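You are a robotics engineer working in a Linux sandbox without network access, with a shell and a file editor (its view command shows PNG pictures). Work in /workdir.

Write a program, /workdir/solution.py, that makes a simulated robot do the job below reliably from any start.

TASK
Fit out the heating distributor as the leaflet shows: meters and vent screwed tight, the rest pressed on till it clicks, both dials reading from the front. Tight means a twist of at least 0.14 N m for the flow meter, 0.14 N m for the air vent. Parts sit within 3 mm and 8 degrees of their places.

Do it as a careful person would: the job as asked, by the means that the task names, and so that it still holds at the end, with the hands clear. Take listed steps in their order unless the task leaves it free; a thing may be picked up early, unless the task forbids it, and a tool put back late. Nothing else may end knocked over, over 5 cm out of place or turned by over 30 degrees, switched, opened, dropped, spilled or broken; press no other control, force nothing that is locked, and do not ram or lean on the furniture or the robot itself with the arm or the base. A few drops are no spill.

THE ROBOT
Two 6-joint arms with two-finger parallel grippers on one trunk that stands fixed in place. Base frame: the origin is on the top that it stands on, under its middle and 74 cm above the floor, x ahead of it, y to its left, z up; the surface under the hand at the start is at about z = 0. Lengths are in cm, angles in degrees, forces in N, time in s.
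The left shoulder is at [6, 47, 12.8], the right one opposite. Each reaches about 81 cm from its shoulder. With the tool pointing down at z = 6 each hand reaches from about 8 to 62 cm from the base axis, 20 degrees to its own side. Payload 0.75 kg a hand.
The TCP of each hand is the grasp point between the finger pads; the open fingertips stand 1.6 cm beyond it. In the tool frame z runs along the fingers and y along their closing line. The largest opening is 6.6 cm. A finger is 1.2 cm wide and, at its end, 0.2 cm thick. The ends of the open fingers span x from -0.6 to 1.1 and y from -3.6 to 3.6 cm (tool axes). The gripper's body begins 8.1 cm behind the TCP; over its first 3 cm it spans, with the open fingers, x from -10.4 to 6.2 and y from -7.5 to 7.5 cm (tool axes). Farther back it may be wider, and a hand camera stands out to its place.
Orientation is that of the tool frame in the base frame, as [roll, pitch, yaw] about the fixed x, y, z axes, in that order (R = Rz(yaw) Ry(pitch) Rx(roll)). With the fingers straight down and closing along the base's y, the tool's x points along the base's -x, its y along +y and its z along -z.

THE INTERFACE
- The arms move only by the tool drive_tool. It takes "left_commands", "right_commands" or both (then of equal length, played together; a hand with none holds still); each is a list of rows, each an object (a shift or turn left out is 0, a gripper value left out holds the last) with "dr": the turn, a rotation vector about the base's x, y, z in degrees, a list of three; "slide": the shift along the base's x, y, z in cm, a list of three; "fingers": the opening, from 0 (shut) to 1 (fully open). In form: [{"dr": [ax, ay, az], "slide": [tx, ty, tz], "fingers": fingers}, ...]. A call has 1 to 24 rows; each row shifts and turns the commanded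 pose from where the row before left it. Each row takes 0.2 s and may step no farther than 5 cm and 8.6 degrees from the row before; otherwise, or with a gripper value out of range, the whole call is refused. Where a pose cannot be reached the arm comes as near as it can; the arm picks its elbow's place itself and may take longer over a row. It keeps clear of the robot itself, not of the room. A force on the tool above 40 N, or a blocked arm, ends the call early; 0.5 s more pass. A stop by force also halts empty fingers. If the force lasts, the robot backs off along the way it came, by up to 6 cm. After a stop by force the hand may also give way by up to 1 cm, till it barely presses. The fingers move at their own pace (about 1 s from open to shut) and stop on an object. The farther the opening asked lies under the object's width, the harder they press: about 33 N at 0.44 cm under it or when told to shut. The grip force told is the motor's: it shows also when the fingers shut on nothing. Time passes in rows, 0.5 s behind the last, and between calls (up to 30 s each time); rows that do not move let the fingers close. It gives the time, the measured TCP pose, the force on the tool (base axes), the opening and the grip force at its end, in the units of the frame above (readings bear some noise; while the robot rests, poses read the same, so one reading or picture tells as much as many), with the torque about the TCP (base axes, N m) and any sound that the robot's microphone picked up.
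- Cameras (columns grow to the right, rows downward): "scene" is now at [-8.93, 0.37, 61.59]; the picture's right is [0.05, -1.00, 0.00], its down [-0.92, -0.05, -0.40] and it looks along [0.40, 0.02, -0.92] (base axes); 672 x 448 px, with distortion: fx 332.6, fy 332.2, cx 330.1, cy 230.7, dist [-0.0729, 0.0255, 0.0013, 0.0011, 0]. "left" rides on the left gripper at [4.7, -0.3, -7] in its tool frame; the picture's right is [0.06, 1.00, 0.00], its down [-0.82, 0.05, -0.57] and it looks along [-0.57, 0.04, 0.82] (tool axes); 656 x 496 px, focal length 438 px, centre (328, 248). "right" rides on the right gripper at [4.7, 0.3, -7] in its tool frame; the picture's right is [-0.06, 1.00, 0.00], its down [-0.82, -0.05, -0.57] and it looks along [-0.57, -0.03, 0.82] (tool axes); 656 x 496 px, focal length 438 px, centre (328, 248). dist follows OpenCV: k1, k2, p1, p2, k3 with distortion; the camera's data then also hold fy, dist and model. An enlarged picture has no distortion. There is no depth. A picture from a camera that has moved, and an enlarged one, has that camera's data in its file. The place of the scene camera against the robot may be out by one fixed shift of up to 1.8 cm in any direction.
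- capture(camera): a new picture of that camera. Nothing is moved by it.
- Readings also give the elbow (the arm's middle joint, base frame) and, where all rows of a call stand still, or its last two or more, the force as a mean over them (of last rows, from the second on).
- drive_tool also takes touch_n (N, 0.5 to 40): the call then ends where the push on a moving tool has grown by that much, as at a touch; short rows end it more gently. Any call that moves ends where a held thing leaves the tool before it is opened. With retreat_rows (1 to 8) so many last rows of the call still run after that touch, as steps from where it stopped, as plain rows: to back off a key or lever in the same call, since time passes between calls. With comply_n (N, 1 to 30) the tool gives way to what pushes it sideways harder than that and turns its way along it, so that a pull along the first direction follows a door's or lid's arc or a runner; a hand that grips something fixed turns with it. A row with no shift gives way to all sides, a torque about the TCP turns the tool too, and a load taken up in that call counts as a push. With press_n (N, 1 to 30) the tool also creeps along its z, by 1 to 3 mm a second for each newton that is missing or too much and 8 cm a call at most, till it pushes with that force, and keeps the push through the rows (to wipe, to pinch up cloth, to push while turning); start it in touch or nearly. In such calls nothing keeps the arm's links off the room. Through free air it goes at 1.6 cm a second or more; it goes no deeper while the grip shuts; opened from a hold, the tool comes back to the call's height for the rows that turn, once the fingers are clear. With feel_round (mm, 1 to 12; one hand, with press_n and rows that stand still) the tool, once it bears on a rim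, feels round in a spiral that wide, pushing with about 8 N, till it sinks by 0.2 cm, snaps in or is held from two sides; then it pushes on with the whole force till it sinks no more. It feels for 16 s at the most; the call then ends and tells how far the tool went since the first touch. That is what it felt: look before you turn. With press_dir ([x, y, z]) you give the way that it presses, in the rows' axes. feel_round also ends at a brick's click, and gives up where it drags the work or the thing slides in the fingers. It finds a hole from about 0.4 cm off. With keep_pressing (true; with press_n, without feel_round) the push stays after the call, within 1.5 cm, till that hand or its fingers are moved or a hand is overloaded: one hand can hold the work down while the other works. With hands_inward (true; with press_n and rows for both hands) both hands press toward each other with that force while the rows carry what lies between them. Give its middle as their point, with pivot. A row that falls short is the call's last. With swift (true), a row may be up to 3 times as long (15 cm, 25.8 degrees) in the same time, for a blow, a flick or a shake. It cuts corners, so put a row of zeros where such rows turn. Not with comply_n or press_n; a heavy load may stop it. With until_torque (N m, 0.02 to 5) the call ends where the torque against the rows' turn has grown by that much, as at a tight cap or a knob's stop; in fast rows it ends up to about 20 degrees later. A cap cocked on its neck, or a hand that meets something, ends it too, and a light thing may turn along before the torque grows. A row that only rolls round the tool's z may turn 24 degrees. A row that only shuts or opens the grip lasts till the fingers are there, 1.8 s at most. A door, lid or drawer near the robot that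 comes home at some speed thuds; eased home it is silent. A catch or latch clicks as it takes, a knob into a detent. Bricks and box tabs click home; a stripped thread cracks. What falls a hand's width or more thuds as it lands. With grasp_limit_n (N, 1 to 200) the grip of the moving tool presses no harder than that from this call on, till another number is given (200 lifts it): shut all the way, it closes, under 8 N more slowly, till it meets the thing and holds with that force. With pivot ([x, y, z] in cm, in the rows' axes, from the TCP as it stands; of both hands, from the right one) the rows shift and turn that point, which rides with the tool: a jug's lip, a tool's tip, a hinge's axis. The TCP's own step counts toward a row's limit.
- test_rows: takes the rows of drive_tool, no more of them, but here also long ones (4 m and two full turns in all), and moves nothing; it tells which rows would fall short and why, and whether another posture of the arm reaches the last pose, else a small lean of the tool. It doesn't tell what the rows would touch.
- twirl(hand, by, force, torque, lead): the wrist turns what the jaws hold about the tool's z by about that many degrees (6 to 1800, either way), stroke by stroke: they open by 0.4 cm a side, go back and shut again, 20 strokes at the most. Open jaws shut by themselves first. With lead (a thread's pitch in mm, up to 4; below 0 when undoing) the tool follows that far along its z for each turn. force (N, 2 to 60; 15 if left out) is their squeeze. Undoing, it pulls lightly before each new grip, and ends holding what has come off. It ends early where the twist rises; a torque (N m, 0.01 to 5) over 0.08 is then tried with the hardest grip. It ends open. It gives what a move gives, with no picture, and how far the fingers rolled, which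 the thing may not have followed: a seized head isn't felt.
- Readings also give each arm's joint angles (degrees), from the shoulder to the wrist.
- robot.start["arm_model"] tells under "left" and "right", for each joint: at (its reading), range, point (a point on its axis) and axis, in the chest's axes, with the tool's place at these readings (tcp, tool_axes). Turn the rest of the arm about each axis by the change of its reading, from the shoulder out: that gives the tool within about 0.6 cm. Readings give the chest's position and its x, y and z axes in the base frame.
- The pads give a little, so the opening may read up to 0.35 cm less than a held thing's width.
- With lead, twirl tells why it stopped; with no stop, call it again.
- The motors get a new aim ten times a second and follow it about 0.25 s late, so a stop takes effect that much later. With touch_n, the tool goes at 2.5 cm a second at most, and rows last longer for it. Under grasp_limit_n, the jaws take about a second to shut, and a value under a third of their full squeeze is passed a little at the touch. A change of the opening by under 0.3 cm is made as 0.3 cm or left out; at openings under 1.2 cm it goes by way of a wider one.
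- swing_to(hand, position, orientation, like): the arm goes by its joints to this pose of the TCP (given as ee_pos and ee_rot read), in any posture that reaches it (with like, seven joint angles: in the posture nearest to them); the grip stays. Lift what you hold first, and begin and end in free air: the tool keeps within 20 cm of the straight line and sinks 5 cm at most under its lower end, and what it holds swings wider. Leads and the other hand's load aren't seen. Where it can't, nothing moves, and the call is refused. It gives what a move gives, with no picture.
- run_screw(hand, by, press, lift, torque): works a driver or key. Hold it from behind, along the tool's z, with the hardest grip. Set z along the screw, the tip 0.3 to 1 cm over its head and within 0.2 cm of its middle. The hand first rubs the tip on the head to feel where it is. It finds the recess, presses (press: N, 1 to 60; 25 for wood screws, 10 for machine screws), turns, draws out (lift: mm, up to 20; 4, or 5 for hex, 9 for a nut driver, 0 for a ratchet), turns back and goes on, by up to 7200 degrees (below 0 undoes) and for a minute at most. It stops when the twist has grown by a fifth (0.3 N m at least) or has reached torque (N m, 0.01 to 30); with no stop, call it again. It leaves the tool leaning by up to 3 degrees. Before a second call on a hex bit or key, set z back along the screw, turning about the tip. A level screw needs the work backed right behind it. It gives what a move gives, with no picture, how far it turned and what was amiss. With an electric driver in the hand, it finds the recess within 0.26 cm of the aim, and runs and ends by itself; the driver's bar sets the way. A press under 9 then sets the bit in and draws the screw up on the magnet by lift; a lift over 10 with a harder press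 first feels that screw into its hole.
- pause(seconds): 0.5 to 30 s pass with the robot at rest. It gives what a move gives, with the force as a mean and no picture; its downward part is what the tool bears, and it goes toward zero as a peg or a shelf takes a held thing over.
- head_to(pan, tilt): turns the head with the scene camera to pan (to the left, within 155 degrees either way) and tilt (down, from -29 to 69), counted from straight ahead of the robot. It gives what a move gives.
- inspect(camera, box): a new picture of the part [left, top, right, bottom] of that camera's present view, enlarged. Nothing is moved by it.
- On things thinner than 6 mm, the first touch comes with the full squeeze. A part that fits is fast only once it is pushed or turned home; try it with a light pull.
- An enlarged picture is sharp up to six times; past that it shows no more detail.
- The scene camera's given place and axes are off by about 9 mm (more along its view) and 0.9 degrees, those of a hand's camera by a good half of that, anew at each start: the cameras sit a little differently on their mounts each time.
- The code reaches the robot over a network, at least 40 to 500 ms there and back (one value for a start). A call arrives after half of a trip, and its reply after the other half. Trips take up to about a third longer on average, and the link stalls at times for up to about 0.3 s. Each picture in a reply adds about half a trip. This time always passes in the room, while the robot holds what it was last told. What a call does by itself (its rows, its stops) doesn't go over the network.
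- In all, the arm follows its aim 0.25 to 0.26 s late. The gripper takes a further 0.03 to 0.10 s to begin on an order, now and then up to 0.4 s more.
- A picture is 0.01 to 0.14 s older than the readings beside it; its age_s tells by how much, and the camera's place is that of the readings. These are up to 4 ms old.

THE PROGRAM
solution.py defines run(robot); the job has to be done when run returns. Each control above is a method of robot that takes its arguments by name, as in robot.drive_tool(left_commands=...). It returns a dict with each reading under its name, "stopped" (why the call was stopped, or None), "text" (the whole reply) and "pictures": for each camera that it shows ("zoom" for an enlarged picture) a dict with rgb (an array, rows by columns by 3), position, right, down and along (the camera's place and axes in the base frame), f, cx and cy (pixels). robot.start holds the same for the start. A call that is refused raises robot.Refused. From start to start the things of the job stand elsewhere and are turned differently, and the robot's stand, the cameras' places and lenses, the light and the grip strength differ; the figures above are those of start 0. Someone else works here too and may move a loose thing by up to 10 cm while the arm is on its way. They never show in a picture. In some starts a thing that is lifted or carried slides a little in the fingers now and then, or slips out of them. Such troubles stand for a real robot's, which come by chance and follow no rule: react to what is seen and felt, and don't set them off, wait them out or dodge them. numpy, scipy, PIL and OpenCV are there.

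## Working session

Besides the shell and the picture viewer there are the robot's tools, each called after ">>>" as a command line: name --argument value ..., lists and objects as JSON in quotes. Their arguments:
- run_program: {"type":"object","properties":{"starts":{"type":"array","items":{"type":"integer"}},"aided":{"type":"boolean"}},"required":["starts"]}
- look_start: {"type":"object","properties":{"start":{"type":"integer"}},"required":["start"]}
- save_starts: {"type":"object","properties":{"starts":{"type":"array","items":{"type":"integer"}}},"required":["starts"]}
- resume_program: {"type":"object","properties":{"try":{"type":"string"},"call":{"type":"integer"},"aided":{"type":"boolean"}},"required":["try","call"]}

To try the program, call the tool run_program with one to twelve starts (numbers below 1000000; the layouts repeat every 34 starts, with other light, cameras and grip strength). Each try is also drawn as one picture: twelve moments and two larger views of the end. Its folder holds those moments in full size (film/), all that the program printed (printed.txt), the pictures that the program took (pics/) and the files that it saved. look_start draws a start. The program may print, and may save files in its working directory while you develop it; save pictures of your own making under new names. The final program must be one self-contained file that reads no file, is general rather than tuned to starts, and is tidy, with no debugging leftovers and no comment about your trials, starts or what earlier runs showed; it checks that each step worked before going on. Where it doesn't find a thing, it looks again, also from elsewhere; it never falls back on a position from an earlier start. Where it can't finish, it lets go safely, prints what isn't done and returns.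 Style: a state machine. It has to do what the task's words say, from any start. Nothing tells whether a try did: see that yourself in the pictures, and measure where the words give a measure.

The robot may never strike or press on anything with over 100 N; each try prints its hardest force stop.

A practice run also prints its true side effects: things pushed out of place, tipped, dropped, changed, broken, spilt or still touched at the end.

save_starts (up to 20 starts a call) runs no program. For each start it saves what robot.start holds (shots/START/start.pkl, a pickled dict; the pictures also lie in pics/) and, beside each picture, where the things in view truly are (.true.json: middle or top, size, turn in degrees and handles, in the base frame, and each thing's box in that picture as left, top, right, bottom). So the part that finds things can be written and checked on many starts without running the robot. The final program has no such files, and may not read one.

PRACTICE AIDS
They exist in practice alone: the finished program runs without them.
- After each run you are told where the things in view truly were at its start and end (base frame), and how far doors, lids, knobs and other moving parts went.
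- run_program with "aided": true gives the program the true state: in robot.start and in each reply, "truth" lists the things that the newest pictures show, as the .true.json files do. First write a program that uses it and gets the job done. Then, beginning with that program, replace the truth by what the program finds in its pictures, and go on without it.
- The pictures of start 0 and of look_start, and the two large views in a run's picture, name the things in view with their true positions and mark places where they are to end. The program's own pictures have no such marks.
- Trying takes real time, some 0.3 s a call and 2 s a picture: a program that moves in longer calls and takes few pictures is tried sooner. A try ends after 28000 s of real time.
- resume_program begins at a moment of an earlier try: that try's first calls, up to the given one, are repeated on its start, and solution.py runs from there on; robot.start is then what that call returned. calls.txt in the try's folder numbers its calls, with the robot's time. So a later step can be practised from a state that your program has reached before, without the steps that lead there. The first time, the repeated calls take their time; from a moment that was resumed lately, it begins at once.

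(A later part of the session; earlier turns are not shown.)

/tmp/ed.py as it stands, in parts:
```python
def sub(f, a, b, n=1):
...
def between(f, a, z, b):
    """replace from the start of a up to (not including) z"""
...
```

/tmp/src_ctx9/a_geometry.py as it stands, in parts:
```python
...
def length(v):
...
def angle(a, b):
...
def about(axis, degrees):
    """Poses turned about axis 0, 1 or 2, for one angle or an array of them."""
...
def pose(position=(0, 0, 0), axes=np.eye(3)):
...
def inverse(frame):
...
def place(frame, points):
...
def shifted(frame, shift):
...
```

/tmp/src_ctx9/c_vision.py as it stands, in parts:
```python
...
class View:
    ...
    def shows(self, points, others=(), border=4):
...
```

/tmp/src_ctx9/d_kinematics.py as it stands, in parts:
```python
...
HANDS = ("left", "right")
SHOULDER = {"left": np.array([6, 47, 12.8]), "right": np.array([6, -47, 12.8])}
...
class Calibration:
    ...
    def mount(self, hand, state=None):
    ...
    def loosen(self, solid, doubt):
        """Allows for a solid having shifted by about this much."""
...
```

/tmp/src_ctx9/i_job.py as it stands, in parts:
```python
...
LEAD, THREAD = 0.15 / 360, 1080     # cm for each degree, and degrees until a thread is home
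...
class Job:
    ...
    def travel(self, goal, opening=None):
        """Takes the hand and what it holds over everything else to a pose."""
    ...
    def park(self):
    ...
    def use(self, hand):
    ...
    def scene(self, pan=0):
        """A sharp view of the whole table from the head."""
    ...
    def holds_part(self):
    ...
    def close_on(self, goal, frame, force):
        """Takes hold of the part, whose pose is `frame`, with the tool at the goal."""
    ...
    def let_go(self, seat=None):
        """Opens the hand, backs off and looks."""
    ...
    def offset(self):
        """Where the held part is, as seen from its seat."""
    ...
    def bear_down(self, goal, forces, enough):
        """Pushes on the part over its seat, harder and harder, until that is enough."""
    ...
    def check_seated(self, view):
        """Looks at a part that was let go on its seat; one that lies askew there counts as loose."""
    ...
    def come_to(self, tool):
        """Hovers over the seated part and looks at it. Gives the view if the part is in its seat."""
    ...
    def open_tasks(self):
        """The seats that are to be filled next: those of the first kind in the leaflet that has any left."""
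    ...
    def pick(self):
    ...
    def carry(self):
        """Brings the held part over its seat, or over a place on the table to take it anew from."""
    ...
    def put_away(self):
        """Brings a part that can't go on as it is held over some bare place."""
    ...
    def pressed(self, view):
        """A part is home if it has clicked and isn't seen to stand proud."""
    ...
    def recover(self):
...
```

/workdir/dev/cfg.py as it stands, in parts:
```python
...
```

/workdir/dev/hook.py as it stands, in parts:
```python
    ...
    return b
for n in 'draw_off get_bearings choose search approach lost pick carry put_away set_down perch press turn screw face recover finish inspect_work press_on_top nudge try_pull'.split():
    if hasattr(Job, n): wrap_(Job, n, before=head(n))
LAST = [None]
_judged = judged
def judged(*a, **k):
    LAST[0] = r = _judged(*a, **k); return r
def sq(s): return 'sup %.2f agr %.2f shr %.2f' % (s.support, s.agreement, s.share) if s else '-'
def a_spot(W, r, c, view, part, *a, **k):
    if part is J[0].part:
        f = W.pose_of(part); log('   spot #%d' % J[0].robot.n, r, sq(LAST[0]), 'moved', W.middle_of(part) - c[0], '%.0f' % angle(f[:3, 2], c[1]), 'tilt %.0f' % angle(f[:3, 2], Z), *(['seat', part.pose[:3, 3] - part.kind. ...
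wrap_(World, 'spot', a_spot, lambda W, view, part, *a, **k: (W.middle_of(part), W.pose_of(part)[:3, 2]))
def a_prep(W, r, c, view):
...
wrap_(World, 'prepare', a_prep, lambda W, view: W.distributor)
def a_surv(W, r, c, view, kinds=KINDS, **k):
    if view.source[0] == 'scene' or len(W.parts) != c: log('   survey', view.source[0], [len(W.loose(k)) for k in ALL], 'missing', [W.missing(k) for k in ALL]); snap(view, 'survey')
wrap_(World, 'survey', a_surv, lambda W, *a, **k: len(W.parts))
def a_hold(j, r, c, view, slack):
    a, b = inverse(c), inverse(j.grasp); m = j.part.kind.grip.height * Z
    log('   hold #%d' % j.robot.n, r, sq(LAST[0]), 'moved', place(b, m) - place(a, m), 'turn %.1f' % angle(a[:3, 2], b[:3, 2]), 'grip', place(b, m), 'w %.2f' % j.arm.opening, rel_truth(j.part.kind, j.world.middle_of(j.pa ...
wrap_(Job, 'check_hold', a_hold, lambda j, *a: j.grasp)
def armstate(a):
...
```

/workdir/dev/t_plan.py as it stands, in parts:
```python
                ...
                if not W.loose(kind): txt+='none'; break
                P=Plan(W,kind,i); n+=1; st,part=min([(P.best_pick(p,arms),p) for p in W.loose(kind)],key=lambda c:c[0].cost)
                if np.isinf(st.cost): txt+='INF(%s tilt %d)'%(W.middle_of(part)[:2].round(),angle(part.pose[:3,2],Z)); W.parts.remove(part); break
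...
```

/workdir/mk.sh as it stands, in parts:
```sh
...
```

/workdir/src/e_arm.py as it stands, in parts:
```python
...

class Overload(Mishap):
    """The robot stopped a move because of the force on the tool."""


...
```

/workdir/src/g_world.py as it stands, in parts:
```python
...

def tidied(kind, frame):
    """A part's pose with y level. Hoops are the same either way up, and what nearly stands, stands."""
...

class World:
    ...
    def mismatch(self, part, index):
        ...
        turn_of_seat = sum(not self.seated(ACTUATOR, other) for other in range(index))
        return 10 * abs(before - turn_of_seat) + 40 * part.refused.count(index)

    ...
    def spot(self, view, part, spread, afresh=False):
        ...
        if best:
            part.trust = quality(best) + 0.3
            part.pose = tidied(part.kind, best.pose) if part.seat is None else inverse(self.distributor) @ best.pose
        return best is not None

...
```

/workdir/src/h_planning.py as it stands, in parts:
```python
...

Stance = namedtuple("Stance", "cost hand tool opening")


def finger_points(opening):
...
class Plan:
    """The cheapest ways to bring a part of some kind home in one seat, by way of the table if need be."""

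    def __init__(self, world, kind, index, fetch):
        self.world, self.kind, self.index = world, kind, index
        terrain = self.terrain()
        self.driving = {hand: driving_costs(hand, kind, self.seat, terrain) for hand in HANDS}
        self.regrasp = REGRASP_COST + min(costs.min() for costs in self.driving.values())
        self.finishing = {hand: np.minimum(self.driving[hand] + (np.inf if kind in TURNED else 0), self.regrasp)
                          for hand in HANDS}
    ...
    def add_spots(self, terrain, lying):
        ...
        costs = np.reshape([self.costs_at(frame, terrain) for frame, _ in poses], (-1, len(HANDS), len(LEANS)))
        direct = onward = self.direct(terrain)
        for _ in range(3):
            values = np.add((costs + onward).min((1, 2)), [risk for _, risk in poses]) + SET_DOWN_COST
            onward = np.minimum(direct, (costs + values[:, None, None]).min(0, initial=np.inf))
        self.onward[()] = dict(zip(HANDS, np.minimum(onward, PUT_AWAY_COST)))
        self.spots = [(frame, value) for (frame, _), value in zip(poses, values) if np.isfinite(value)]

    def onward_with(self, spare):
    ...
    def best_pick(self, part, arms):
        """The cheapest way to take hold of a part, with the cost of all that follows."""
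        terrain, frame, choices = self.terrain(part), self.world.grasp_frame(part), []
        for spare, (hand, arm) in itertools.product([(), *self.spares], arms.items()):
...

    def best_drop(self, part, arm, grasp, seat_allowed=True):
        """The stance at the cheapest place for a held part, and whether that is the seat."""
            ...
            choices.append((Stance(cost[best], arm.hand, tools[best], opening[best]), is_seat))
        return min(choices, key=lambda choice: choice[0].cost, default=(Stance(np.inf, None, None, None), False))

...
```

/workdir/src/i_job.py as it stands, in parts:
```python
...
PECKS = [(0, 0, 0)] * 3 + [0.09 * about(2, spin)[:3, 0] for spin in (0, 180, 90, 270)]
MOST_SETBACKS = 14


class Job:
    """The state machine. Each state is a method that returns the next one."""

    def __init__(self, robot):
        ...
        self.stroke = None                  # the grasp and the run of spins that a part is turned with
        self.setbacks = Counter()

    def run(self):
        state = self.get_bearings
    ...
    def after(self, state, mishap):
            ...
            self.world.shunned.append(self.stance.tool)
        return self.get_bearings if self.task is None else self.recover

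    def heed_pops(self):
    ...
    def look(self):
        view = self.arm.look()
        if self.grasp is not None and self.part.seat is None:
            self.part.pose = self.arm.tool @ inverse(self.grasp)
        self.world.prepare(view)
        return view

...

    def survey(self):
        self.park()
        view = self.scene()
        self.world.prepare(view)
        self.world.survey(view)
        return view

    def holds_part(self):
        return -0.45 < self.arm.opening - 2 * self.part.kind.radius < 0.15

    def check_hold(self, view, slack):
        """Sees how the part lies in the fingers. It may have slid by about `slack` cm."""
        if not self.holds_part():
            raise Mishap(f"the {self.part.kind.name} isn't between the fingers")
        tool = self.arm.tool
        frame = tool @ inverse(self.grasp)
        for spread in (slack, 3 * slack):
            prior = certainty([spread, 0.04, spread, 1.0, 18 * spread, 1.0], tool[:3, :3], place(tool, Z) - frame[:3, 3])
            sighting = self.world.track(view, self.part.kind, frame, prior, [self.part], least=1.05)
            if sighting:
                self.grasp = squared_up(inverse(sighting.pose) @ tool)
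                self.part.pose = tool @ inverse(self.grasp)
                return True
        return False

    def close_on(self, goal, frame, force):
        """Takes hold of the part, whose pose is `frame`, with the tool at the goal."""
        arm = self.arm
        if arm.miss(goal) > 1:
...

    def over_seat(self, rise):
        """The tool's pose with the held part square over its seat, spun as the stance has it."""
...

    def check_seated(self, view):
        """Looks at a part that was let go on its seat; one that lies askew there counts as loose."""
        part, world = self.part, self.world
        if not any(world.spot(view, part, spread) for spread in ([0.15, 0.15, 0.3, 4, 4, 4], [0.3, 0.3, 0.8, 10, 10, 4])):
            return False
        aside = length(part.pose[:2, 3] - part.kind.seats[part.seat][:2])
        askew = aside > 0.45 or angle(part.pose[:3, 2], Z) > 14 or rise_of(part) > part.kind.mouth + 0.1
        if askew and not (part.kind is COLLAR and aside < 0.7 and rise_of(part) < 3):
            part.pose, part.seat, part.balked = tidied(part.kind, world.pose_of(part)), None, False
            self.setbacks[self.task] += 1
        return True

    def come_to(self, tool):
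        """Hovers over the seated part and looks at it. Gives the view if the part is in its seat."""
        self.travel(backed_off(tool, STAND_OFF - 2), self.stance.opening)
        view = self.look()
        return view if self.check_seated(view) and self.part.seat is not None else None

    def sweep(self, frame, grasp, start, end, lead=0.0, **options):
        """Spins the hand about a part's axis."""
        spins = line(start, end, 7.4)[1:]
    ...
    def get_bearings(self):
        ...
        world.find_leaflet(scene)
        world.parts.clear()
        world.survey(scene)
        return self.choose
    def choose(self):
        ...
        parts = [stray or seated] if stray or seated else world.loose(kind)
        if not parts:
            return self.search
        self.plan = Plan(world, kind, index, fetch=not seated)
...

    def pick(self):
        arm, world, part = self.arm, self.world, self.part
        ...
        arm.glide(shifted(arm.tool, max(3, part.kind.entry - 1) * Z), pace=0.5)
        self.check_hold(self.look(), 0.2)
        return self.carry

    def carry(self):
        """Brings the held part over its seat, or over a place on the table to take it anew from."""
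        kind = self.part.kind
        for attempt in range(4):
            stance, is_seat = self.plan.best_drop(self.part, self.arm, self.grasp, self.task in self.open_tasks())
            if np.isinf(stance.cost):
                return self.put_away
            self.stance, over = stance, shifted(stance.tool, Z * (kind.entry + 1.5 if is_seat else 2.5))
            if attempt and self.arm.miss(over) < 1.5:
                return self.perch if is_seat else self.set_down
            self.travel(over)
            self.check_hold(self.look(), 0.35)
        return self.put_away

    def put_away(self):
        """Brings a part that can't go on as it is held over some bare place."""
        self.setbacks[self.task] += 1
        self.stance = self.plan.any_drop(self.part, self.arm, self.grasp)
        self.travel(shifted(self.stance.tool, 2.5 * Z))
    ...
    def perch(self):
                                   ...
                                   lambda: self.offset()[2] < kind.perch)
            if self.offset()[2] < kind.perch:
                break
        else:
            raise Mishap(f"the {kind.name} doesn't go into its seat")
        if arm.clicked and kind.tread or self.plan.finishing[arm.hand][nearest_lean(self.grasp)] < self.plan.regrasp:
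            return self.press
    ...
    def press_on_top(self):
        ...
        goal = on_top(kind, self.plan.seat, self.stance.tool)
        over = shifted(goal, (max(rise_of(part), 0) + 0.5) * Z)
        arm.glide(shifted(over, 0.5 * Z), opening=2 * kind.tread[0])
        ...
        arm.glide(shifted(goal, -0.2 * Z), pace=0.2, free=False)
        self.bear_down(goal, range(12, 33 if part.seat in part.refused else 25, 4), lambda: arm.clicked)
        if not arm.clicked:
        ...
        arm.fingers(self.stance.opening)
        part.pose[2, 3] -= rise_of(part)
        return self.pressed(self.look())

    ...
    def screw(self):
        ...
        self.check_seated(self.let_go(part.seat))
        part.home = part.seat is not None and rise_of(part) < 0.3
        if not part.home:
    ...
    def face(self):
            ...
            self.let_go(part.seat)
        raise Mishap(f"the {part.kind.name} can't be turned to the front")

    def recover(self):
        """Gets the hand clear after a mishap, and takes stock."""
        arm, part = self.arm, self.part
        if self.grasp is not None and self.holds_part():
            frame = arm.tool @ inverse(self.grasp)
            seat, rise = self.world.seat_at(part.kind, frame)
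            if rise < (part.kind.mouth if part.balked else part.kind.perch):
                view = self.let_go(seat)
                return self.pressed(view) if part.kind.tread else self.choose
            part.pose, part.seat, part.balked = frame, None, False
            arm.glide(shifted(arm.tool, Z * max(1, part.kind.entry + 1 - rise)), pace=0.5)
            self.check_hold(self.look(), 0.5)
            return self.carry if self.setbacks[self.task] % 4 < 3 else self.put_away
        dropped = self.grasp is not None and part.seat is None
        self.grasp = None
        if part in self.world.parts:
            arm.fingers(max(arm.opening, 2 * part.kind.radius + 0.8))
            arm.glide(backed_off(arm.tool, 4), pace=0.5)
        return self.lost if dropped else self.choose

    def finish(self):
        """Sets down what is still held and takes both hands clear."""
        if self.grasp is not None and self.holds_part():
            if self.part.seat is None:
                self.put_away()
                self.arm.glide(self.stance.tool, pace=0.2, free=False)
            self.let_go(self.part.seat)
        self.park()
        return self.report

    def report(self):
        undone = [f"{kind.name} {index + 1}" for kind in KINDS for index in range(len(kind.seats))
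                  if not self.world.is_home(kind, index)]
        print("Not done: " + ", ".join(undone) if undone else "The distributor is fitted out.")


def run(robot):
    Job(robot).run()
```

```bash
cd /workdir/dev && cat > e1.py <<'EOF'
from ed import *
F='src/h_planning.py'
sub(F,'''Stance = namedtuple("Stance", "cost hand tool opening")
''','''Stance = namedtuple("Stance", "cost hand tool opening")
NO_STANCE = Stance(np.inf, None, None, None)
''')
between(F,"        terrain, frame, choices = self.terrain(part), self.world.grasp_frame(part), []","    def best_drop(",'''        terrain, frame, best = self.terrain(part), self.world.grasp_frame(part), NO_STANCE
        for spare in [(), *self.spares]:
            for hand, arm in arms.items():
                cost, tools, opening = rated(hand, self.kind, frame, grasps_of(self.kind, spare), terrain)
                if cost.min() + SPARE_COST * bool(spare) < best.cost:
                    cost += self.onward_with(spare)[hand][:, None] + self.reluctance(arm, tools)
                    index = np.unravel_index(cost.argmin(), cost.shape)
                    best = Stance(cost[index], hand, tools[index], opening[index]) if cost[index] < best.cost else best
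            if best.cost < 9:
                break
        return best

''')
sub(F,"default=(Stance(np.inf, None, None, None), False))","default=(NO_STANCE, False))")
sub('src/g_world.py',"return 10 * abs(before - turn_of_seat) + 40 * part.refused.count(index)","return 30 * abs(before - turn_of_seat) + 120 * part.refused.count(index)")

F='src/i_job.py'
sub(F,'''MOST_SETBACKS = 14
''','''MOST_SETBACKS = 14
# Where each hand looks when a part is missing: a point on its own side, and the spin and the lean of the hand.
TOUR = (((46, 44), 0, 0), ((47, 26), 0, 0), ((43, 7), 0, 0), ((24, 8), 0, 0), ((10, 22), 0, 0), ((28, 30), 0, 0),
        ((30, 52), 0, 0), ((47, 44), 160, 0), ((49, 24), 160, -12), ((48, 9), 160, -22), ((30, 30), 160, 0))
''')
sub(F,'''        self.setbacks = Counter()
''','''        self.setbacks = Counter()
        self.searched = set()               # the kinds that the whole table has been searched for
''')
between(F,"    def survey(self):","    def close_on(",'''    def survey(self):
        """Takes stock of the whole table from the head."""
        self.park()
        view = self.scene()
        if not self.world.prepare(view):
            self.calibration.loosen(DISTRIBUTOR, 2)
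            self.world.prepare(view)
        self.world.survey(view)

    def is_holding(self):
        return self.grasp is not None and self.arm.opening > 0.35

    def check_hold(self, view, slack):
        """Sees how the part lies in the fingers, and tells whether that shows. It may have slid by `slack` cm."""
        arm, part = self.arm, self.part
        if not self.is_holding():
            raise Mishap(f"the {part.kind.name} isn't between the fingers")
        frame = self.world.spot_held(view, part, arm.tool, self.grasp, slack)
        if frame is not None:
            self.grasp = squared_up(inverse(frame) @ arm.tool)
            self.follow_part()
        return frame is not None

    def follow_part(self):
        if self.grasp is not None and self.part.seat is None:
            self.part.pose = self.arm.tool @ inverse(self.grasp)

''')
sub(F,'''        if self.grasp is not None and self.part.seat is None:
            self.part.pose = self.arm.tool @ inverse(self.grasp)
        self.world.prepare(view)
''','''        self.follow_part()
        self.world.prepare(view)
''')
sub(F,'''        if not self.holds_part():
            raise Mishap(f"the fingers didn't close on the {self.part.kind.name}")
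''','''        if not -0.45 < arm.opening - 2 * self.part.kind.radius < 0.15:
            raise Missed(f"the fingers didn't close on the {self.part.kind.name}")
''')
sub(F,'''        return self.get_bearings if self.task is None else self.recover
''','''        if self.task is None:
            return self.get_bearings
        return self.come_away if isinstance(mishap, Missed) else self.recover
''')
sub('src/e_arm.py','''class Overload(Mishap):''','''class Missed(Mishap):
    """The fingers shut on something else than the part, or on nothing."""


class Overload(Mishap):''')
between(F,"    def check_seated(self, view):","    def come_to(",'''    def check_seated(self, view):
        """Looks at a part that was let go on its seat, and tells whether it may still be about.

        One that has left the seat's axis or tipped over counts as loose.
        """
        part, world = self.part, self.world
        if not world.spot(view, part, SEATED, afresh=True):
            return not world.is_gone(view, part)
        aside = length((place(part.pose, part.kind.solid.middle) - part.kind.seats[part.seat])[:2])
        tilt, rise = angle(part.pose[:3, 2], Z), rise_of(part)
        if part.kind.tread:
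            sits = aside < 0.8 and tilt < 35 and rise < part.kind.mouth + 0.85 * (part.kind in HOOPS) + 0.1
        else:
            sits = aside < 0.8 and tilt < 14 and rise < part.kind.mouth + 0.1
        if not sits:
            part.pose, part.seat, part.balked = tidied(part.kind, world.pose_of(part)), None, False
            self.setbacks[self.task] += 1
        return True

''')
between(F,"        if not parts:\n            return self.search","    def pick(self):",'''        if not parts or not (stray or seated) and world.missing(kind) > 0 and kind not in self.searched:
            return self.search
        self.plan = Plan(world, kind, index, fetch=not seated)
        stances = {part: self.plan.best_pick(part, self.arms) for part in parts}
        self.part = min(parts, key=lambda part: min(stances[part].cost, 99) - part.trust - world.urgency(part)
                        + world.mismatch(part, index))
        self.stance = stances[self.part]
        if np.isinf(self.stance.cost):
            return self.make_room
        if not seated:
            return self.approach
        return self.turn if seated.kind in TURNED else self.press_on_top

    def search(self):
        """Looks for the missing parts from the head, and then with the hands from all over the table."""
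        world, kind = self.world, self.task[0]
        self.survey()
        sides = list(zip(HANDS, (1, -1)))[::1 if kind in (METER, *HOOPS) else -1]
        for (hand, side), ((x, y), spin, lean) in itertools.product(sides, TOUR):
            if world.missing(kind) <= 0:
                return self.choose
            self.use(hand)
            self.travel(looking_at(hand, (x, side * y, 1), 30, side * spin, lean), FULL_OPENING)
            world.fill_in(self.look())
        self.searched.add(kind)
        if not world.loose(kind):
            world.blanks.clear()
            self.setbacks[self.task] += 5
        return self.choose

    def make_room(self):
        """Looks closely at a part that the hands can't get at, and takes up a loose one that lies in the way."""
        world, part = self.world, self.part
        self.setbacks[self.task] += 2
        middle = world.middle_of(part)
        self.use(min(HANDS, key=lambda hand: length(middle - SHOULDER[hand])))
        self.travel(looking_at(self.arm.hand, middle, 24, 50 * np.sin(self.setbacks[self.task])), FULL_OPENING)
        view = self.look()
        if not world.spot(view, part, ROUGHLY, afresh=True):
            return self.lost
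        world.check_neighbours(view, part)
        if np.isinf(self.plan.best_pick(part, self.arms).cost):
            for other in world.neighbours(part, 9):
                plan = Plan(world, other.kind, 0, fetch=True, aside=True)
                stance = plan.best_pick(other, self.arms)
                if np.isfinite(stance.cost):
                    self.plan, self.part, self.stance = plan, other, stance
                    return self.approach
        return self.choose

    def approach(self):
        """Hovers over the part and looks at it from near by."""
        for _ in range(3):
            self.use(self.stance.hand)
            self.travel(backed_off(self.stance.tool, STAND_OFF), self.stance.opening)
            view = self.look()
            if not self.world.spot(view, self.part, ROUGHLY, afresh=True):
                return self.lost
            self.world.check_neighbours(view, self.part)
            self.stance = self.plan.best_pick(self.part, self.arms)
            if np.isinf(self.stance.cost):
                break
            if self.stance.hand == self.arm.hand and self.arm.miss(backed_off(self.stance.tool, STAND_OFF)) < 2:
                return self.pick
        raise Mishap(f"no way to take hold of this {self.part.kind.name}")

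    def lost(self):
        """Gives up a part that isn't where it was thought to be, and looks for it near by and from the head."""
        world, kind = self.world, self.part.kind
        world.forget(self.part)
        self.part = None
        self.setbacks[self.task] += 0.7
        world.fill_in(self.look())
        if world.missing(kind) > 0:
            self.survey()
        return self.choose

''')
sub(F,'''        self.check_hold(self.look(), 0.2)
        return self.carry
''','''        self.check_hold(self.look(), 0.2)
        return self.carry
''')
between(F,"    def carry(self):","    def put_away(",'''    def carry(self):
        """Brings the held part over its seat, or over a place on the table to take it anew from."""
        kind, seen = self.part.kind, True
        allowed = self.task in self.open_tasks() and not self.plan.aside
        for attempt in range(4):
            stance, is_seat = self.plan.best_drop(self.part, self.arm, self.grasp, allowed)
            if np.isinf(stance.cost):
                break
            self.stance, over = stance, shifted(stance.tool, Z * (kind.entry + 1.5 if is_seat else 2.5))
            if attempt and self.arm.miss(over) < 1.5:
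                if is_seat and not seen and self.setbacks[self.task] < 3:
                    break
                return self.perch if is_seat else self.set_down
            self.travel(over)
            seen = self.check_hold(self.look(), 0.35)
        return self.put_away

''')
sub(F,'''            if self.offset()[2] < kind.perch:
                break
        else:''','''            if self.offset()[2] < kind.perch:
                self.check_hold(self.look(), 0.15)
                if self.offset()[2] < kind.perch + 0.15 or arm.clicked:
                    break
        else:''')
between(F,'''        over = shifted(goal, (max(rise_of(part), 0) + 0.5) * Z)''','''        self.bear_down(goal, range(12''','''        rise = max(rise_of(part), 0) + kind.radius * np.sin(np.radians(angle(part.pose[:3, 2], Z)))
        over = shifted(goal, max(rise + 0.5, kind.mouth + 0.4 - kind.tread[1]) * Z)
        for _ in range(3):
            arm.glide(shifted(over, 0.5 * Z), opening=2 * kind.tread[0])
            arm.settle(over, 0.12, upright=0.4)
            arm.glide(shifted(goal, -0.2 * Z), pace=0.2, free=False)
            if arm.tool[2, 3] - goal[2, 3] < rise + 0.55:
                break
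''')
sub(F,'''        part.pose[2, 3] -= rise_of(part)
        return self.pressed(self.look())''','''        part.pose = pose(kind.seats[part.seat])
        return self.pressed(self.look())''')
sub(F,"part.home = part.seat is not None and rise_of(part) < 0.3","part.home = part.seat is not None and rise_of(part) < (0.45 if part.turned > 0.7 * THREAD else 0.3)")
sub(F,'''        raise Mishap(f"the {part.kind.name} can't be turned to the front")''','''        part.balked = True
        raise Mishap(f"the {part.kind.name} can't be turned to the front")''')
between(F,"    def recover(self):","    def report(self):",'''    def recover(self):
        """Gets the hand clear after a mishap, and takes stock."""
        arm, part = self.arm, self.part
        if not self.is_holding():
            dropped, self.grasp = self.grasp is not None and part.seat is None, None
            self.back_off()
            if dropped:
                return self.lost
            if self.setbacks[self.task] > 4:
                self.survey()
            return self.choose
        self.check_hold(self.look(), 0.5)
        frame = arm.tool @ inverse(self.grasp)
        seat, rise = self.world.seat_at(part.kind, frame)
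        if rise < (part.kind.mouth if part.balked else part.kind.perch + 0.15):
            view = self.let_go(seat)
            return self.pressed(view) if part.kind.tread else self.choose
        part.pose, part.seat, part.balked = frame, None, False
        arm.glide(shifted(arm.tool, Z * max(1, part.kind.entry + 1 - rise)), pace=0.5)
        self.check_hold(self.look(), 0.5)
        return self.carry if self.setbacks[self.task] % 4 < 3 else self.put_away

    def come_away(self):
        """Backs off from a part that the fingers have missed, and looks whether it is there."""
        self.back_off()
        return self.choose if self.world.spot(self.look(), self.part, ROUGHLY, afresh=True) else self.lost

    def finish(self):
        """Sets down what is still held and takes both hands clear."""
        if self.is_holding():
            if self.part.seat is None:
                self.put_away()
                self.arm.glide(self.stance.tool, pace=0.2, free=False)
            self.let_go(self.part.seat)
        self.park()
        return self.report

''')
sub(F,'''    def over_seat(self, rise):''','''    def back_off(self):
        """Opens the empty hand and draws it back from the part."""
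        if self.part in self.world.parts:
            self.arm.fingers(max(self.arm.opening, 2 * self.part.kind.radius + 0.8))
            self.arm.glide(backed_off(self.arm.tool, 5), pace=0.5)

    def over_seat(self, rise):''')
sub(F,'''        world.parts.clear()
        world.survey(scene)''','''        world.parts.clear()
        world.survey(scene)''')
F='src/h_planning.py'
sub(F,'''    """The cheapest ways to bring a part of some kind home in one seat, by way of the table if need be."""

    def __init__(self, world, kind, index, fetch):
        self.world, self.kind, self.index = world, kind, index
''','''    """The cheapest ways to bring a part of some kind home in one seat, by way of the table if need be.

    Unless it has to `fetch` the part, that rests in the seat already. One that is put `aside` goes only to the table.
    """

    def __init__(self, world, kind, index, fetch, aside=False):
        self.world, self.kind, self.index, self.aside = world, kind, index, aside
''')
sub(F,'''        direct = onward = self.direct(terrain)
        for _ in range(3):
            values = np.add((costs + onward).min((1, 2)), [risk for _, risk in poses]) + SET_DOWN_COST
            onward = np.minimum(direct, (costs + values[:, None, None]).min(0, initial=np.inf))
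''','''        direct = onward = self.direct(terrain)
        for _ in range(3):
            values = np.add((costs + onward).min((1, 2)), [risk for _, risk in poses]) + SET_DOWN_COST
            by_table = (costs + values[:, None, None]).min(0, initial=np.inf)
            onward = np.minimum(direct, by_table)
        onward = by_table if self.aside else onward
''')

F='dev/hook.py'
sub(F,"inspect_work press_on_top nudge try_pull","make_room come_away press_on_top")
sub(F,'''LAST = [None]
_judged = judged
def judged(*a, **k):
    LAST[0] = r = _judged(*a, **k); return r
''','''LAST = [None]; TRK = []
def a_track(W, r, c, *a, **k): TRK.append(r); LAST[0] = max(TRK, key=lambda s: 2 * s.support + s.agreement)
wrap_(World, 'track', a_track)
def dump(view, tag, **more):
    import pickle
    j = J[0]; W = j.world
    pickle.dump(dict(rgb=np.clip(view.rgb, 0, 255).astype(np.uint8), f=view.focal, c=view.centre, camera=view.camera, gain=view.gain, name=view.source[0], opening=j.arm.opening, tool=j.arm.tool, mount=j.calibration.mount(j.arm.hand), sites=(W.distributor, W.bench, W.leaflet), parts=[(p.kind.name, p.pose, p.trust, p.seat, p.home, p is j.part) for p in W.parts], **more), open('d%04d_%s.pkl' % (j.robot.n, tag), 'wb'))
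''')
sub(F,"; snap(view, 'spot %s' % r)","; snap(view, 'spot %s' % r); r or dump(view, 'spot')")
sub(F,"lambda W, view, part, *a, **k: (W.middle_of(part), W.pose_of(part)[:3, 2]))","lambda W, view, part, *a, **k: (W.middle_of(part), W.pose_of(part)[:3, 2], TRK.clear()))")
sub(F,"def a_surv(W, r, c, view, kinds=KINDS, **k):","def a_surv(W, r, c, view):")
sub(F,"snap(view, 'survey')\n","snap(view, 'survey'); view.source[0] == 'scene' and any(W.missing(k) for k in ALL) and dump(view, 'survey')\n")
sub(F,"wrap_(World, 'survey', a_surv, lambda W, *a, **k: len(W.parts))","wrap_(World, 'survey', a_surv, lambda W, *a, **k: len(W.parts)); wrap_(World, 'fill_in', a_surv, lambda W, *a, **k: len(W.parts))")
sub(F,"; snap(view, 'hold %s' % r)","; snap(view, 'hold %s' % r); (r and len(TRK) < 2) or dump(view, 'hold', grasp=c)")
sub(F,"wrap_(Job, 'check_hold', a_hold, lambda j, *a: j.grasp)","wrap_(Job, 'check_hold', a_hold, lambda j, *a: (TRK.clear(), j.grasp)[1])")
sub(F,"'sup %.2f agr %.2f shr %.2f' % (s.support, s.agreement, s.share)","'sup %.2f agr %.2f shr %.2f n%d' % (s.support, s.agreement, s.share, len(TRK))")
sub('dev/t_plan.py',"P=Plan(W,kind,i)","P=Plan(W,kind,i,True)")
sub('dev/t_plan.py',"key=lambda c:c[0].cost)","key=lambda c:min(c[0].cost,99)-W.urgency(c[1])+W.mismatch(c[1],i))")
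EOF
python3 e1.py; grep -n "holds_part\|self.grasps\|known=" ../src/*.py; cd .. && ./mk.sh dev/hook.py && cd dev && (python3 t_plan.py 0 2 3 4 6 7 > /tmp/p1 2>&1 & python3 t_plan.py 9 11 13 14 15 16 > /tmp/p2 2>&1; wait; cat /tmp/p1 /tmp/p2)
```

```text
0 27s/23 met:L3[19/19]r(320) met:L3[10/10]l(320) met:L3[0/0]l(320) met:L13[11/15]~L6[29/59]l(320) ven:R3[0/0]r(320) col:L6[0/0]>R4[4/4]! col:L4[4/4]! col:L3[0/0]! col:L3[0/0]! rin:L2[9/9]! rin:L0[0/0]! rin:L0[0/0]! rin:L0[0/0]! hea:R11[25/74]l hea:R5[30/59]l hea:R5[40/50]l hea:R5[39/50]r dia:R5[0/0]>L3[0/0]l(180) dia:R6[10/10]>L3[0/0]l(160)
2 21s/24 met:L5[40/40]r(320) met:L4[29/29]r(320) met:L11[9/9]~L7[30/59]r(320) met:L8[30/59]l(320) ven:R2[0/0]r(320) col:L5[0/0]>R3[0/0]! col:L5[4/4]>R3[0/0]! col:L6[19/19]r-5 col:L5[29/10]! rin:L2[0/0]>R0[0/0]! rin:L2[8/25]r rin:L2[9/9]! rin:L0[0/0]! hea:R5[43/44]l hea:R5[46/45]r hea:R5[20/70]r hea:R5[39/50]r dia:R5[0/0]>L3[0/0]l(180) dia:R5[17/19]l(160)
3 14s/25 met:L6[40/40]r(320) met:L4[29/29]r(320) met:L4[19/19]r(320) met:L4[10/10]l(320) ven:R2[0/0]r(320) col:L5[0/0]>R3[0/0]! col:L5[0/0]>R3[0/0]! col:L6[15/29]r-5 col:L6[29/10]! rin:L2[0/0]>R0[0/0]! rin:L2[0/0]>R0[0/0]! rin:L2[14/14]r rin:L1[0/0]! hea:R9[10/0]~R5[30/59]l hea:R5[25/65]r hea:R5[26/65]r hea:R5[40/49]r dia:R6[0/0]>L3[4/4]l(180) dia:R5[19/19]l(160)
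4 25s/22 met:L4[19/19]r(320) met:L3[4/4]l(320) met:L3[0/0]l(320) met:L3[0/0]l(330) ven:R4[30/30]l(320) col:L6[14/14]r-5 col:L4[4/4]! col:L4[31/4]! col:L5[30/4]! rin:L2[9/9]! rin:L0[0/0]! rin:L0[0/0]! rin:none hea:R6[54/34]>L0[0/0]! hea:R7[51/39]>L0[0/0]! hea:R10[12/4]~L5[39/50]l hea:R12[27/25]~R6[50/39]l-10 dia:R4[9/9]r(160) dia:R12[25/25]l-15(50)
6 25s/25 met:L6[40/40]r(320) met:L4[29/29]r(320) met:L4[19/19]r(320) met:L8[27/64]l(320) ven:R4[29/29]l(320) col:L5[0/0]>R3[0/0]! col:L5[0/0]>R3[0/0]! col:L6[7/29]r-5 col:L6[1/34]>L4[4/4]! rin:L3[0/0]>R1[4/4]! rin:L4[0/0]>R2[4/4]! rin:L5[19/19]r10 rin:L3[9/9]! hea:R9[40/50]>L2[10/10]! hea:R9[45/45]r10 hea:R2[4/4]! hea:R7[26/65]r-5 dia:R3[0/0]r(180) dia:R3[4/4]r(160)
7 13s/23 met:L8[29/30]r-10(140) met:L5[25/25]r(320) met:L4[14/14]r(320) met:L8[26/69]r(320) ven:R11[25/25]r-10(70) col:R8[29/29]r10 col:L7[25/25]r-5 col:L6[19/19]r-5 col:L4[4/4]! rin:L3[0/0]>R1[4/4]! rin:L3[0/0]>R1[4/4]! rin:L3[0/0]>R1[4/4]! rin:L3[19/19]r hea:R9[20/19]~R5[45/45]r hea:R5[30/59]r hea:R6[44/54]r hea:R5[45/44]r dia:R3[4/4]l(200) dia:R3[0/0]r(160)
9 12s/23 met:L6[40/40]r(320) met:L4[29/29]r(320) met:L4[19/19]r(320) met:L4[9/10]l(320) ven:none col:L5[0/0]>R3[0/0]! col:L5[0/0]>R3[0/0]! col:L6[19/19]r-5 col:L7[3/39]l-5 rin:L2[0/0]>R0[0/0]! rin:L2[0/0]>R0[0/0]! rin:L2[9/10]! rin:L0[0/0]! hea:L8[48/39]l hea:R5[33/55]r hea:R5[40/50]r hea:R5[31/54]r dia:R7[14/14]>L3[0/0]l(200) dia:R5[19/19]l(160)
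11 16s/25 met:L9[29/59]r(320) met:L4[29/29]r(320) met:L4[19/19]r(320) met:L3[9/9]l(320) ven:R3[0/0]r(320) col:L5[0/0]>R3[0/0]! col:L5[0/0]>R3[0/0]! col:L6[19/19]r-5 col:L5[36/9]! rin:L2[0/0]>R0[0/0]! rin:L2[0/0]>R0[0/0]! rin:L3[6/34]r rin:none hea:R8[9/10]~R5[34/55]l hea:R6[15/75]r hea:R5[41/50]r hea:R9[24/24]~R5[39/50]r dia:R5[0/0]>L3[0/0]l(180) dia:R5[19/19]l(160)
13 14s/25 met:L5[36/40]r(320) met:L4[29/29]r(320) met:L4[19/19]r(320) met:L4[9/10]l(320) ven:R2[0/0]r(320) col:L5[0/0]>R3[0/0]! col:L5[0/0]>R3[0/0]! col:L6[1/29]r-5 col:L6[3/30]l-5 rin:L2[0/0]>R0[0/0]! rin:L2[0/0]>R0[0/0]! rin:L2[9/9]! rin:L0[0/0]! hea:R5[22/65]l hea:R5[35/54]r hea:R5[29/59]r hea:R5[34/54]r dia:R5[0/0]>L3[0/0]l(180) dia:R15[40/50]~L7[40/49]l(160)
14 21s/25 met:L5[40/40]r(320) met:L4[29/29]r(320) met:L7[29/59]r(320) met:L12[0/0]~L6[34/55]l(320) ven:R2[0/0]r(320) col:L5[0/0]>R3[0/0]! col:L5[0/0]>R3[0/0]! col:L6[19/19]r-5 col:L7[3/39]l-5 rin:L2[0/0]>R0[0/0]! rin:L2[0/0]>R0[0/0]! rin:L2[10/10]! rin:none hea:R5[41/49]l hea:R5[44/45]r hea:R5[30/59]r hea:R8[14/14]~R5[45/45]r dia:R6[0/0]>L3[0/0]l(190) dia:R6[19/19]l(160)
15 30s/25 met:L6[40/39]r(320) met:L4[29/29]r(320) met:L4[19/19]r(320) met:L12[0/0]~L7[30/59]l(320) ven:R3[0/0]r(330) col:L5[0/0]>R3[0/0]! col:L5[0/0]>R3[0/0]! col:L6[6/29]r-5 col:L4[4/4]! rin:L2[0/0]>R0[0/0]! rin:L2[0/0]>R0[0/0]! rin:L2[10/9]! rin:none hea:R5[33/54]l hea:R5[40/50]r hea:R7[23/69]r hea:R10[20/4]~R5[30/59]r dia:R6[0/0]>L3[0/0]l(180) dia:R5[19/19]l(160)
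16 22s/24 met:L6[40/40]r(320) met:L4[29/30]r(320) met:L4[19/19]r(320) met:L8[44/65]l(320) ven:R2[0/0]r(320) col:L5[0/0]>R3[0/0]! col:L5[0/0]>R3[0/0]! col:L6[4/29]r-5 col:L6[18/25]l-5 rin:L2[0/0]>R0[0/0]! rin:L2[0/0]>R0[0/0]! rin:L2[10/10]! rin:L0[0/0]! hea:R7[18/74]l hea:R5[37/50]r hea:R5[28/60]r hea:R5[42/49]r dia:R6[0/0]>L3[0/0]l(200) dia:R5[19/19]l(160)
```

```bash
cd /workdir/dev && cat > e1.py <<'EOF'
from ed import *
F='src/g_world.py'
sub(F,'''def tidied(kind, frame):''','''def sits(part):
    """Whether a part is on its seat, if only cocked, rather than beside it or tipped over."""
    kind = part.kind
    aside = length((place(part.pose, kind.solid.middle) - kind.seats[part.seat])[:2])
    upright = angle(part.pose[:3, 2], Z) < (35 if kind.tread else 14)
    return aside < 0.8 and upright and rise_of(part) < kind.mouth + (0.9 if kind in HOOPS else 0.1)


def tidied(kind, frame):''')
sub(F,'''            part.trust = quality(best) + 0.3
            part.pose = tidied(part.kind, best.pose) if part.seat is None else inverse(self.distributor) @ best.pose
''','''            part.pose, part.trust = inverse(self.distributor) @ best.pose, quality(best) + 0.3
            if part.seat is None or not sits(part):
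                part.pose, part.seat, part.balked = tidied(part.kind, best.pose), None, False
''')
F='src/i_job.py'
between(F,"    def check_seated(self, view):","    def come_to(",'''    def check_seated(self, view):
        """Looks at a part that was let go on its seat, and tells whether it may still be about."""
        seen = self.world.spot(view, self.part, SEATED, afresh=True)
        self.setbacks[self.task] += self.part.seat is None
        return seen or not self.world.is_gone(view, self.part)

''')
EOF
python3 e1.py; cd ..; ./mk.sh dev/hook.py; grep -H ^END runs/021_start*/log.txt | cut -c1-70; ls runs/021_start0/pics | wc -l; free -m; du -sh runs; df -h /workdir | tail -1
```

```text
runs/021_start1/log.txt:END #1085 t1840 cpu71 mem269 [ -2.85   0.92  -
runs/021_start2/log.txt:END #944 t1392 cpu66 mem269 [  0.05  -0.37   0
runs/021_start3/log.txt:END #1297 t2092 cpu86 mem270 [  0.37  -0.26  -
runs/021_start4/log.txt:END #960 t1231 cpu118 mem269 [ -0.29   0.28  -
runs/021_start5/log.txt:END #1026 t1851 cpu71 mem269 [ -0.46  -0.02  -
runs/021_start6/log.txt:END #1332 t2047 cpu151 mem269 [ 0.14 -0.31  0.
runs/021_start7/log.txt:END #1536 t2411 cpu95 mem269 [ -0.77   0.24  -
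runs/021_start8/log.txt:END #1119 t1412 cpu145 mem269 [ -0.    -0.13  
0
               total        used        free      shared  buff/cache   available
Mem:            3984         342        3369          13         510        3642
Swap:              0           0           0
3.6G	runs
/dev/vda        252G  5.1G   77G   7% /ls: cannot access 'runs/021_start0/pics': No such file or directory
```

```bash
cd /workdir/dev && cat > q.py <<'EOF'
from bench import *
import pyflakes
EOF
python3 -c "import pyflakes" 2>&1; cat > q.py <<'EOF'
from bench import *
out=[]
for run,s in SETS[-10:]:
    W,views,truth=load22(s,run); W.parts.clear(); W.survey(views[0]); n0=[len(W.loose(k)) for k in KINDS]
    for v in views[9:]: W.fill_in(v)
    n1=[len(W.loose(k)) for k in KINDS]; W.survey(views[0]); n2=[len(W.loose(k)) for k in KINDS]
    best={}
    for v in views[:9]:
        for k in KINDS:
            for i in range(len(k.seats)):
                g=W.track(v,Part(k,None),W.seat(k,i)@pose(0.3*Z),SEATED)
                if believable(g) and g.agreement>0.6 or recognisable(g): out.append((s,v.source[0],k.name,i,np.round(g[2:5],2),believable(g) and g.agreement>0.6))
    p=W.parts[0]; tool=W.pose_of(p)@grasps_of(p.kind)[36]
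    W.spot_held(views[3],p,tool,grasps_of(p.kind)[36],0.2); q=Part(RING,pose(RING.seats[0]),seat=0); W.parts.append(q); W.spot(views[3],q,SEATED,afresh=True)
    print(s,n0,n1,n2,len(W.gone))
print(len(out),Counter((o[2],o[5]) for o in out))
for o in out[:12]: print(o)
EOF
python3 q.py
```

```text
Traceback (most recent call last):
  File "<string>", line 1, in <module>
    import pyflakes
ModuleNotFoundError: No module named 'pyflakes'
35 [4, 1, 4, 4, 4, 1, 1] [4, 1, 4, 4, 4, 1, 1] [4, 1, 4, 4, 4, 1, 1] 0
38 [4, 1, 4, 4, 4, 1, 1] [4, 1, 4, 4, 4, 1, 1] [4, 1, 4, 4, 4, 1, 1] 0
42 [3, 1, 4, 4, 4, 1, 1] [4, 1, 4, 4, 4, 1, 1] [4, 1, 4, 4, 4, 1, 1] 0
44 [4, 1, 4, 3, 4, 1, 1] [4, 1, 4, 4, 4, 1, 1] [4, 1, 4, 4, 4, 1, 1] 0
46 [4, 1, 4, 4, 4, 1, 1] [4, 1, 4, 4, 4, 1, 1] [4, 1, 4, 4, 4, 1, 1] 0
41 [4, 1, 4, 4, 4, 1, 0] [4, 1, 4, 4, 4, 1, 1] [4, 1, 4, 4, 4, 1, 1] 0
45 [4, 1, 4, 3, 4, 1, 1] [4, 1, 4, 4, 4, 1, 1] [4, 1, 4, 4, 4, 1, 1] 0
47 [4, 1, 4, 4, 4, 1, 1] [4, 1, 4, 4, 4, 1, 1] [4, 1, 4, 4, 4, 1, 1] 0
48 [4, 1, 4, 3, 4, 1, 1] [4, 1, 4, 4, 4, 1, 1] [4, 1, 4, 4, 4, 1, 1] 0
50 [4, 1, 4, 4, 4, 1, 1] [4, 1, 4, 4, 4, 1, 1] [4, 1, 4, 4, 4, 1, 1] 0
2 Counter({('air vent', np.False_): 2})
(46, 'right', 'air vent', 0, array([0.64, 0.59, 0.5 ]), np.False_)
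(47, 'right', 'air vent', 0, array([0.65, 0.54, 0.49]), np.False_)
```

```bash
cd /workdir
./mk.sh dev/hook.py
```

```text
(no output)
```

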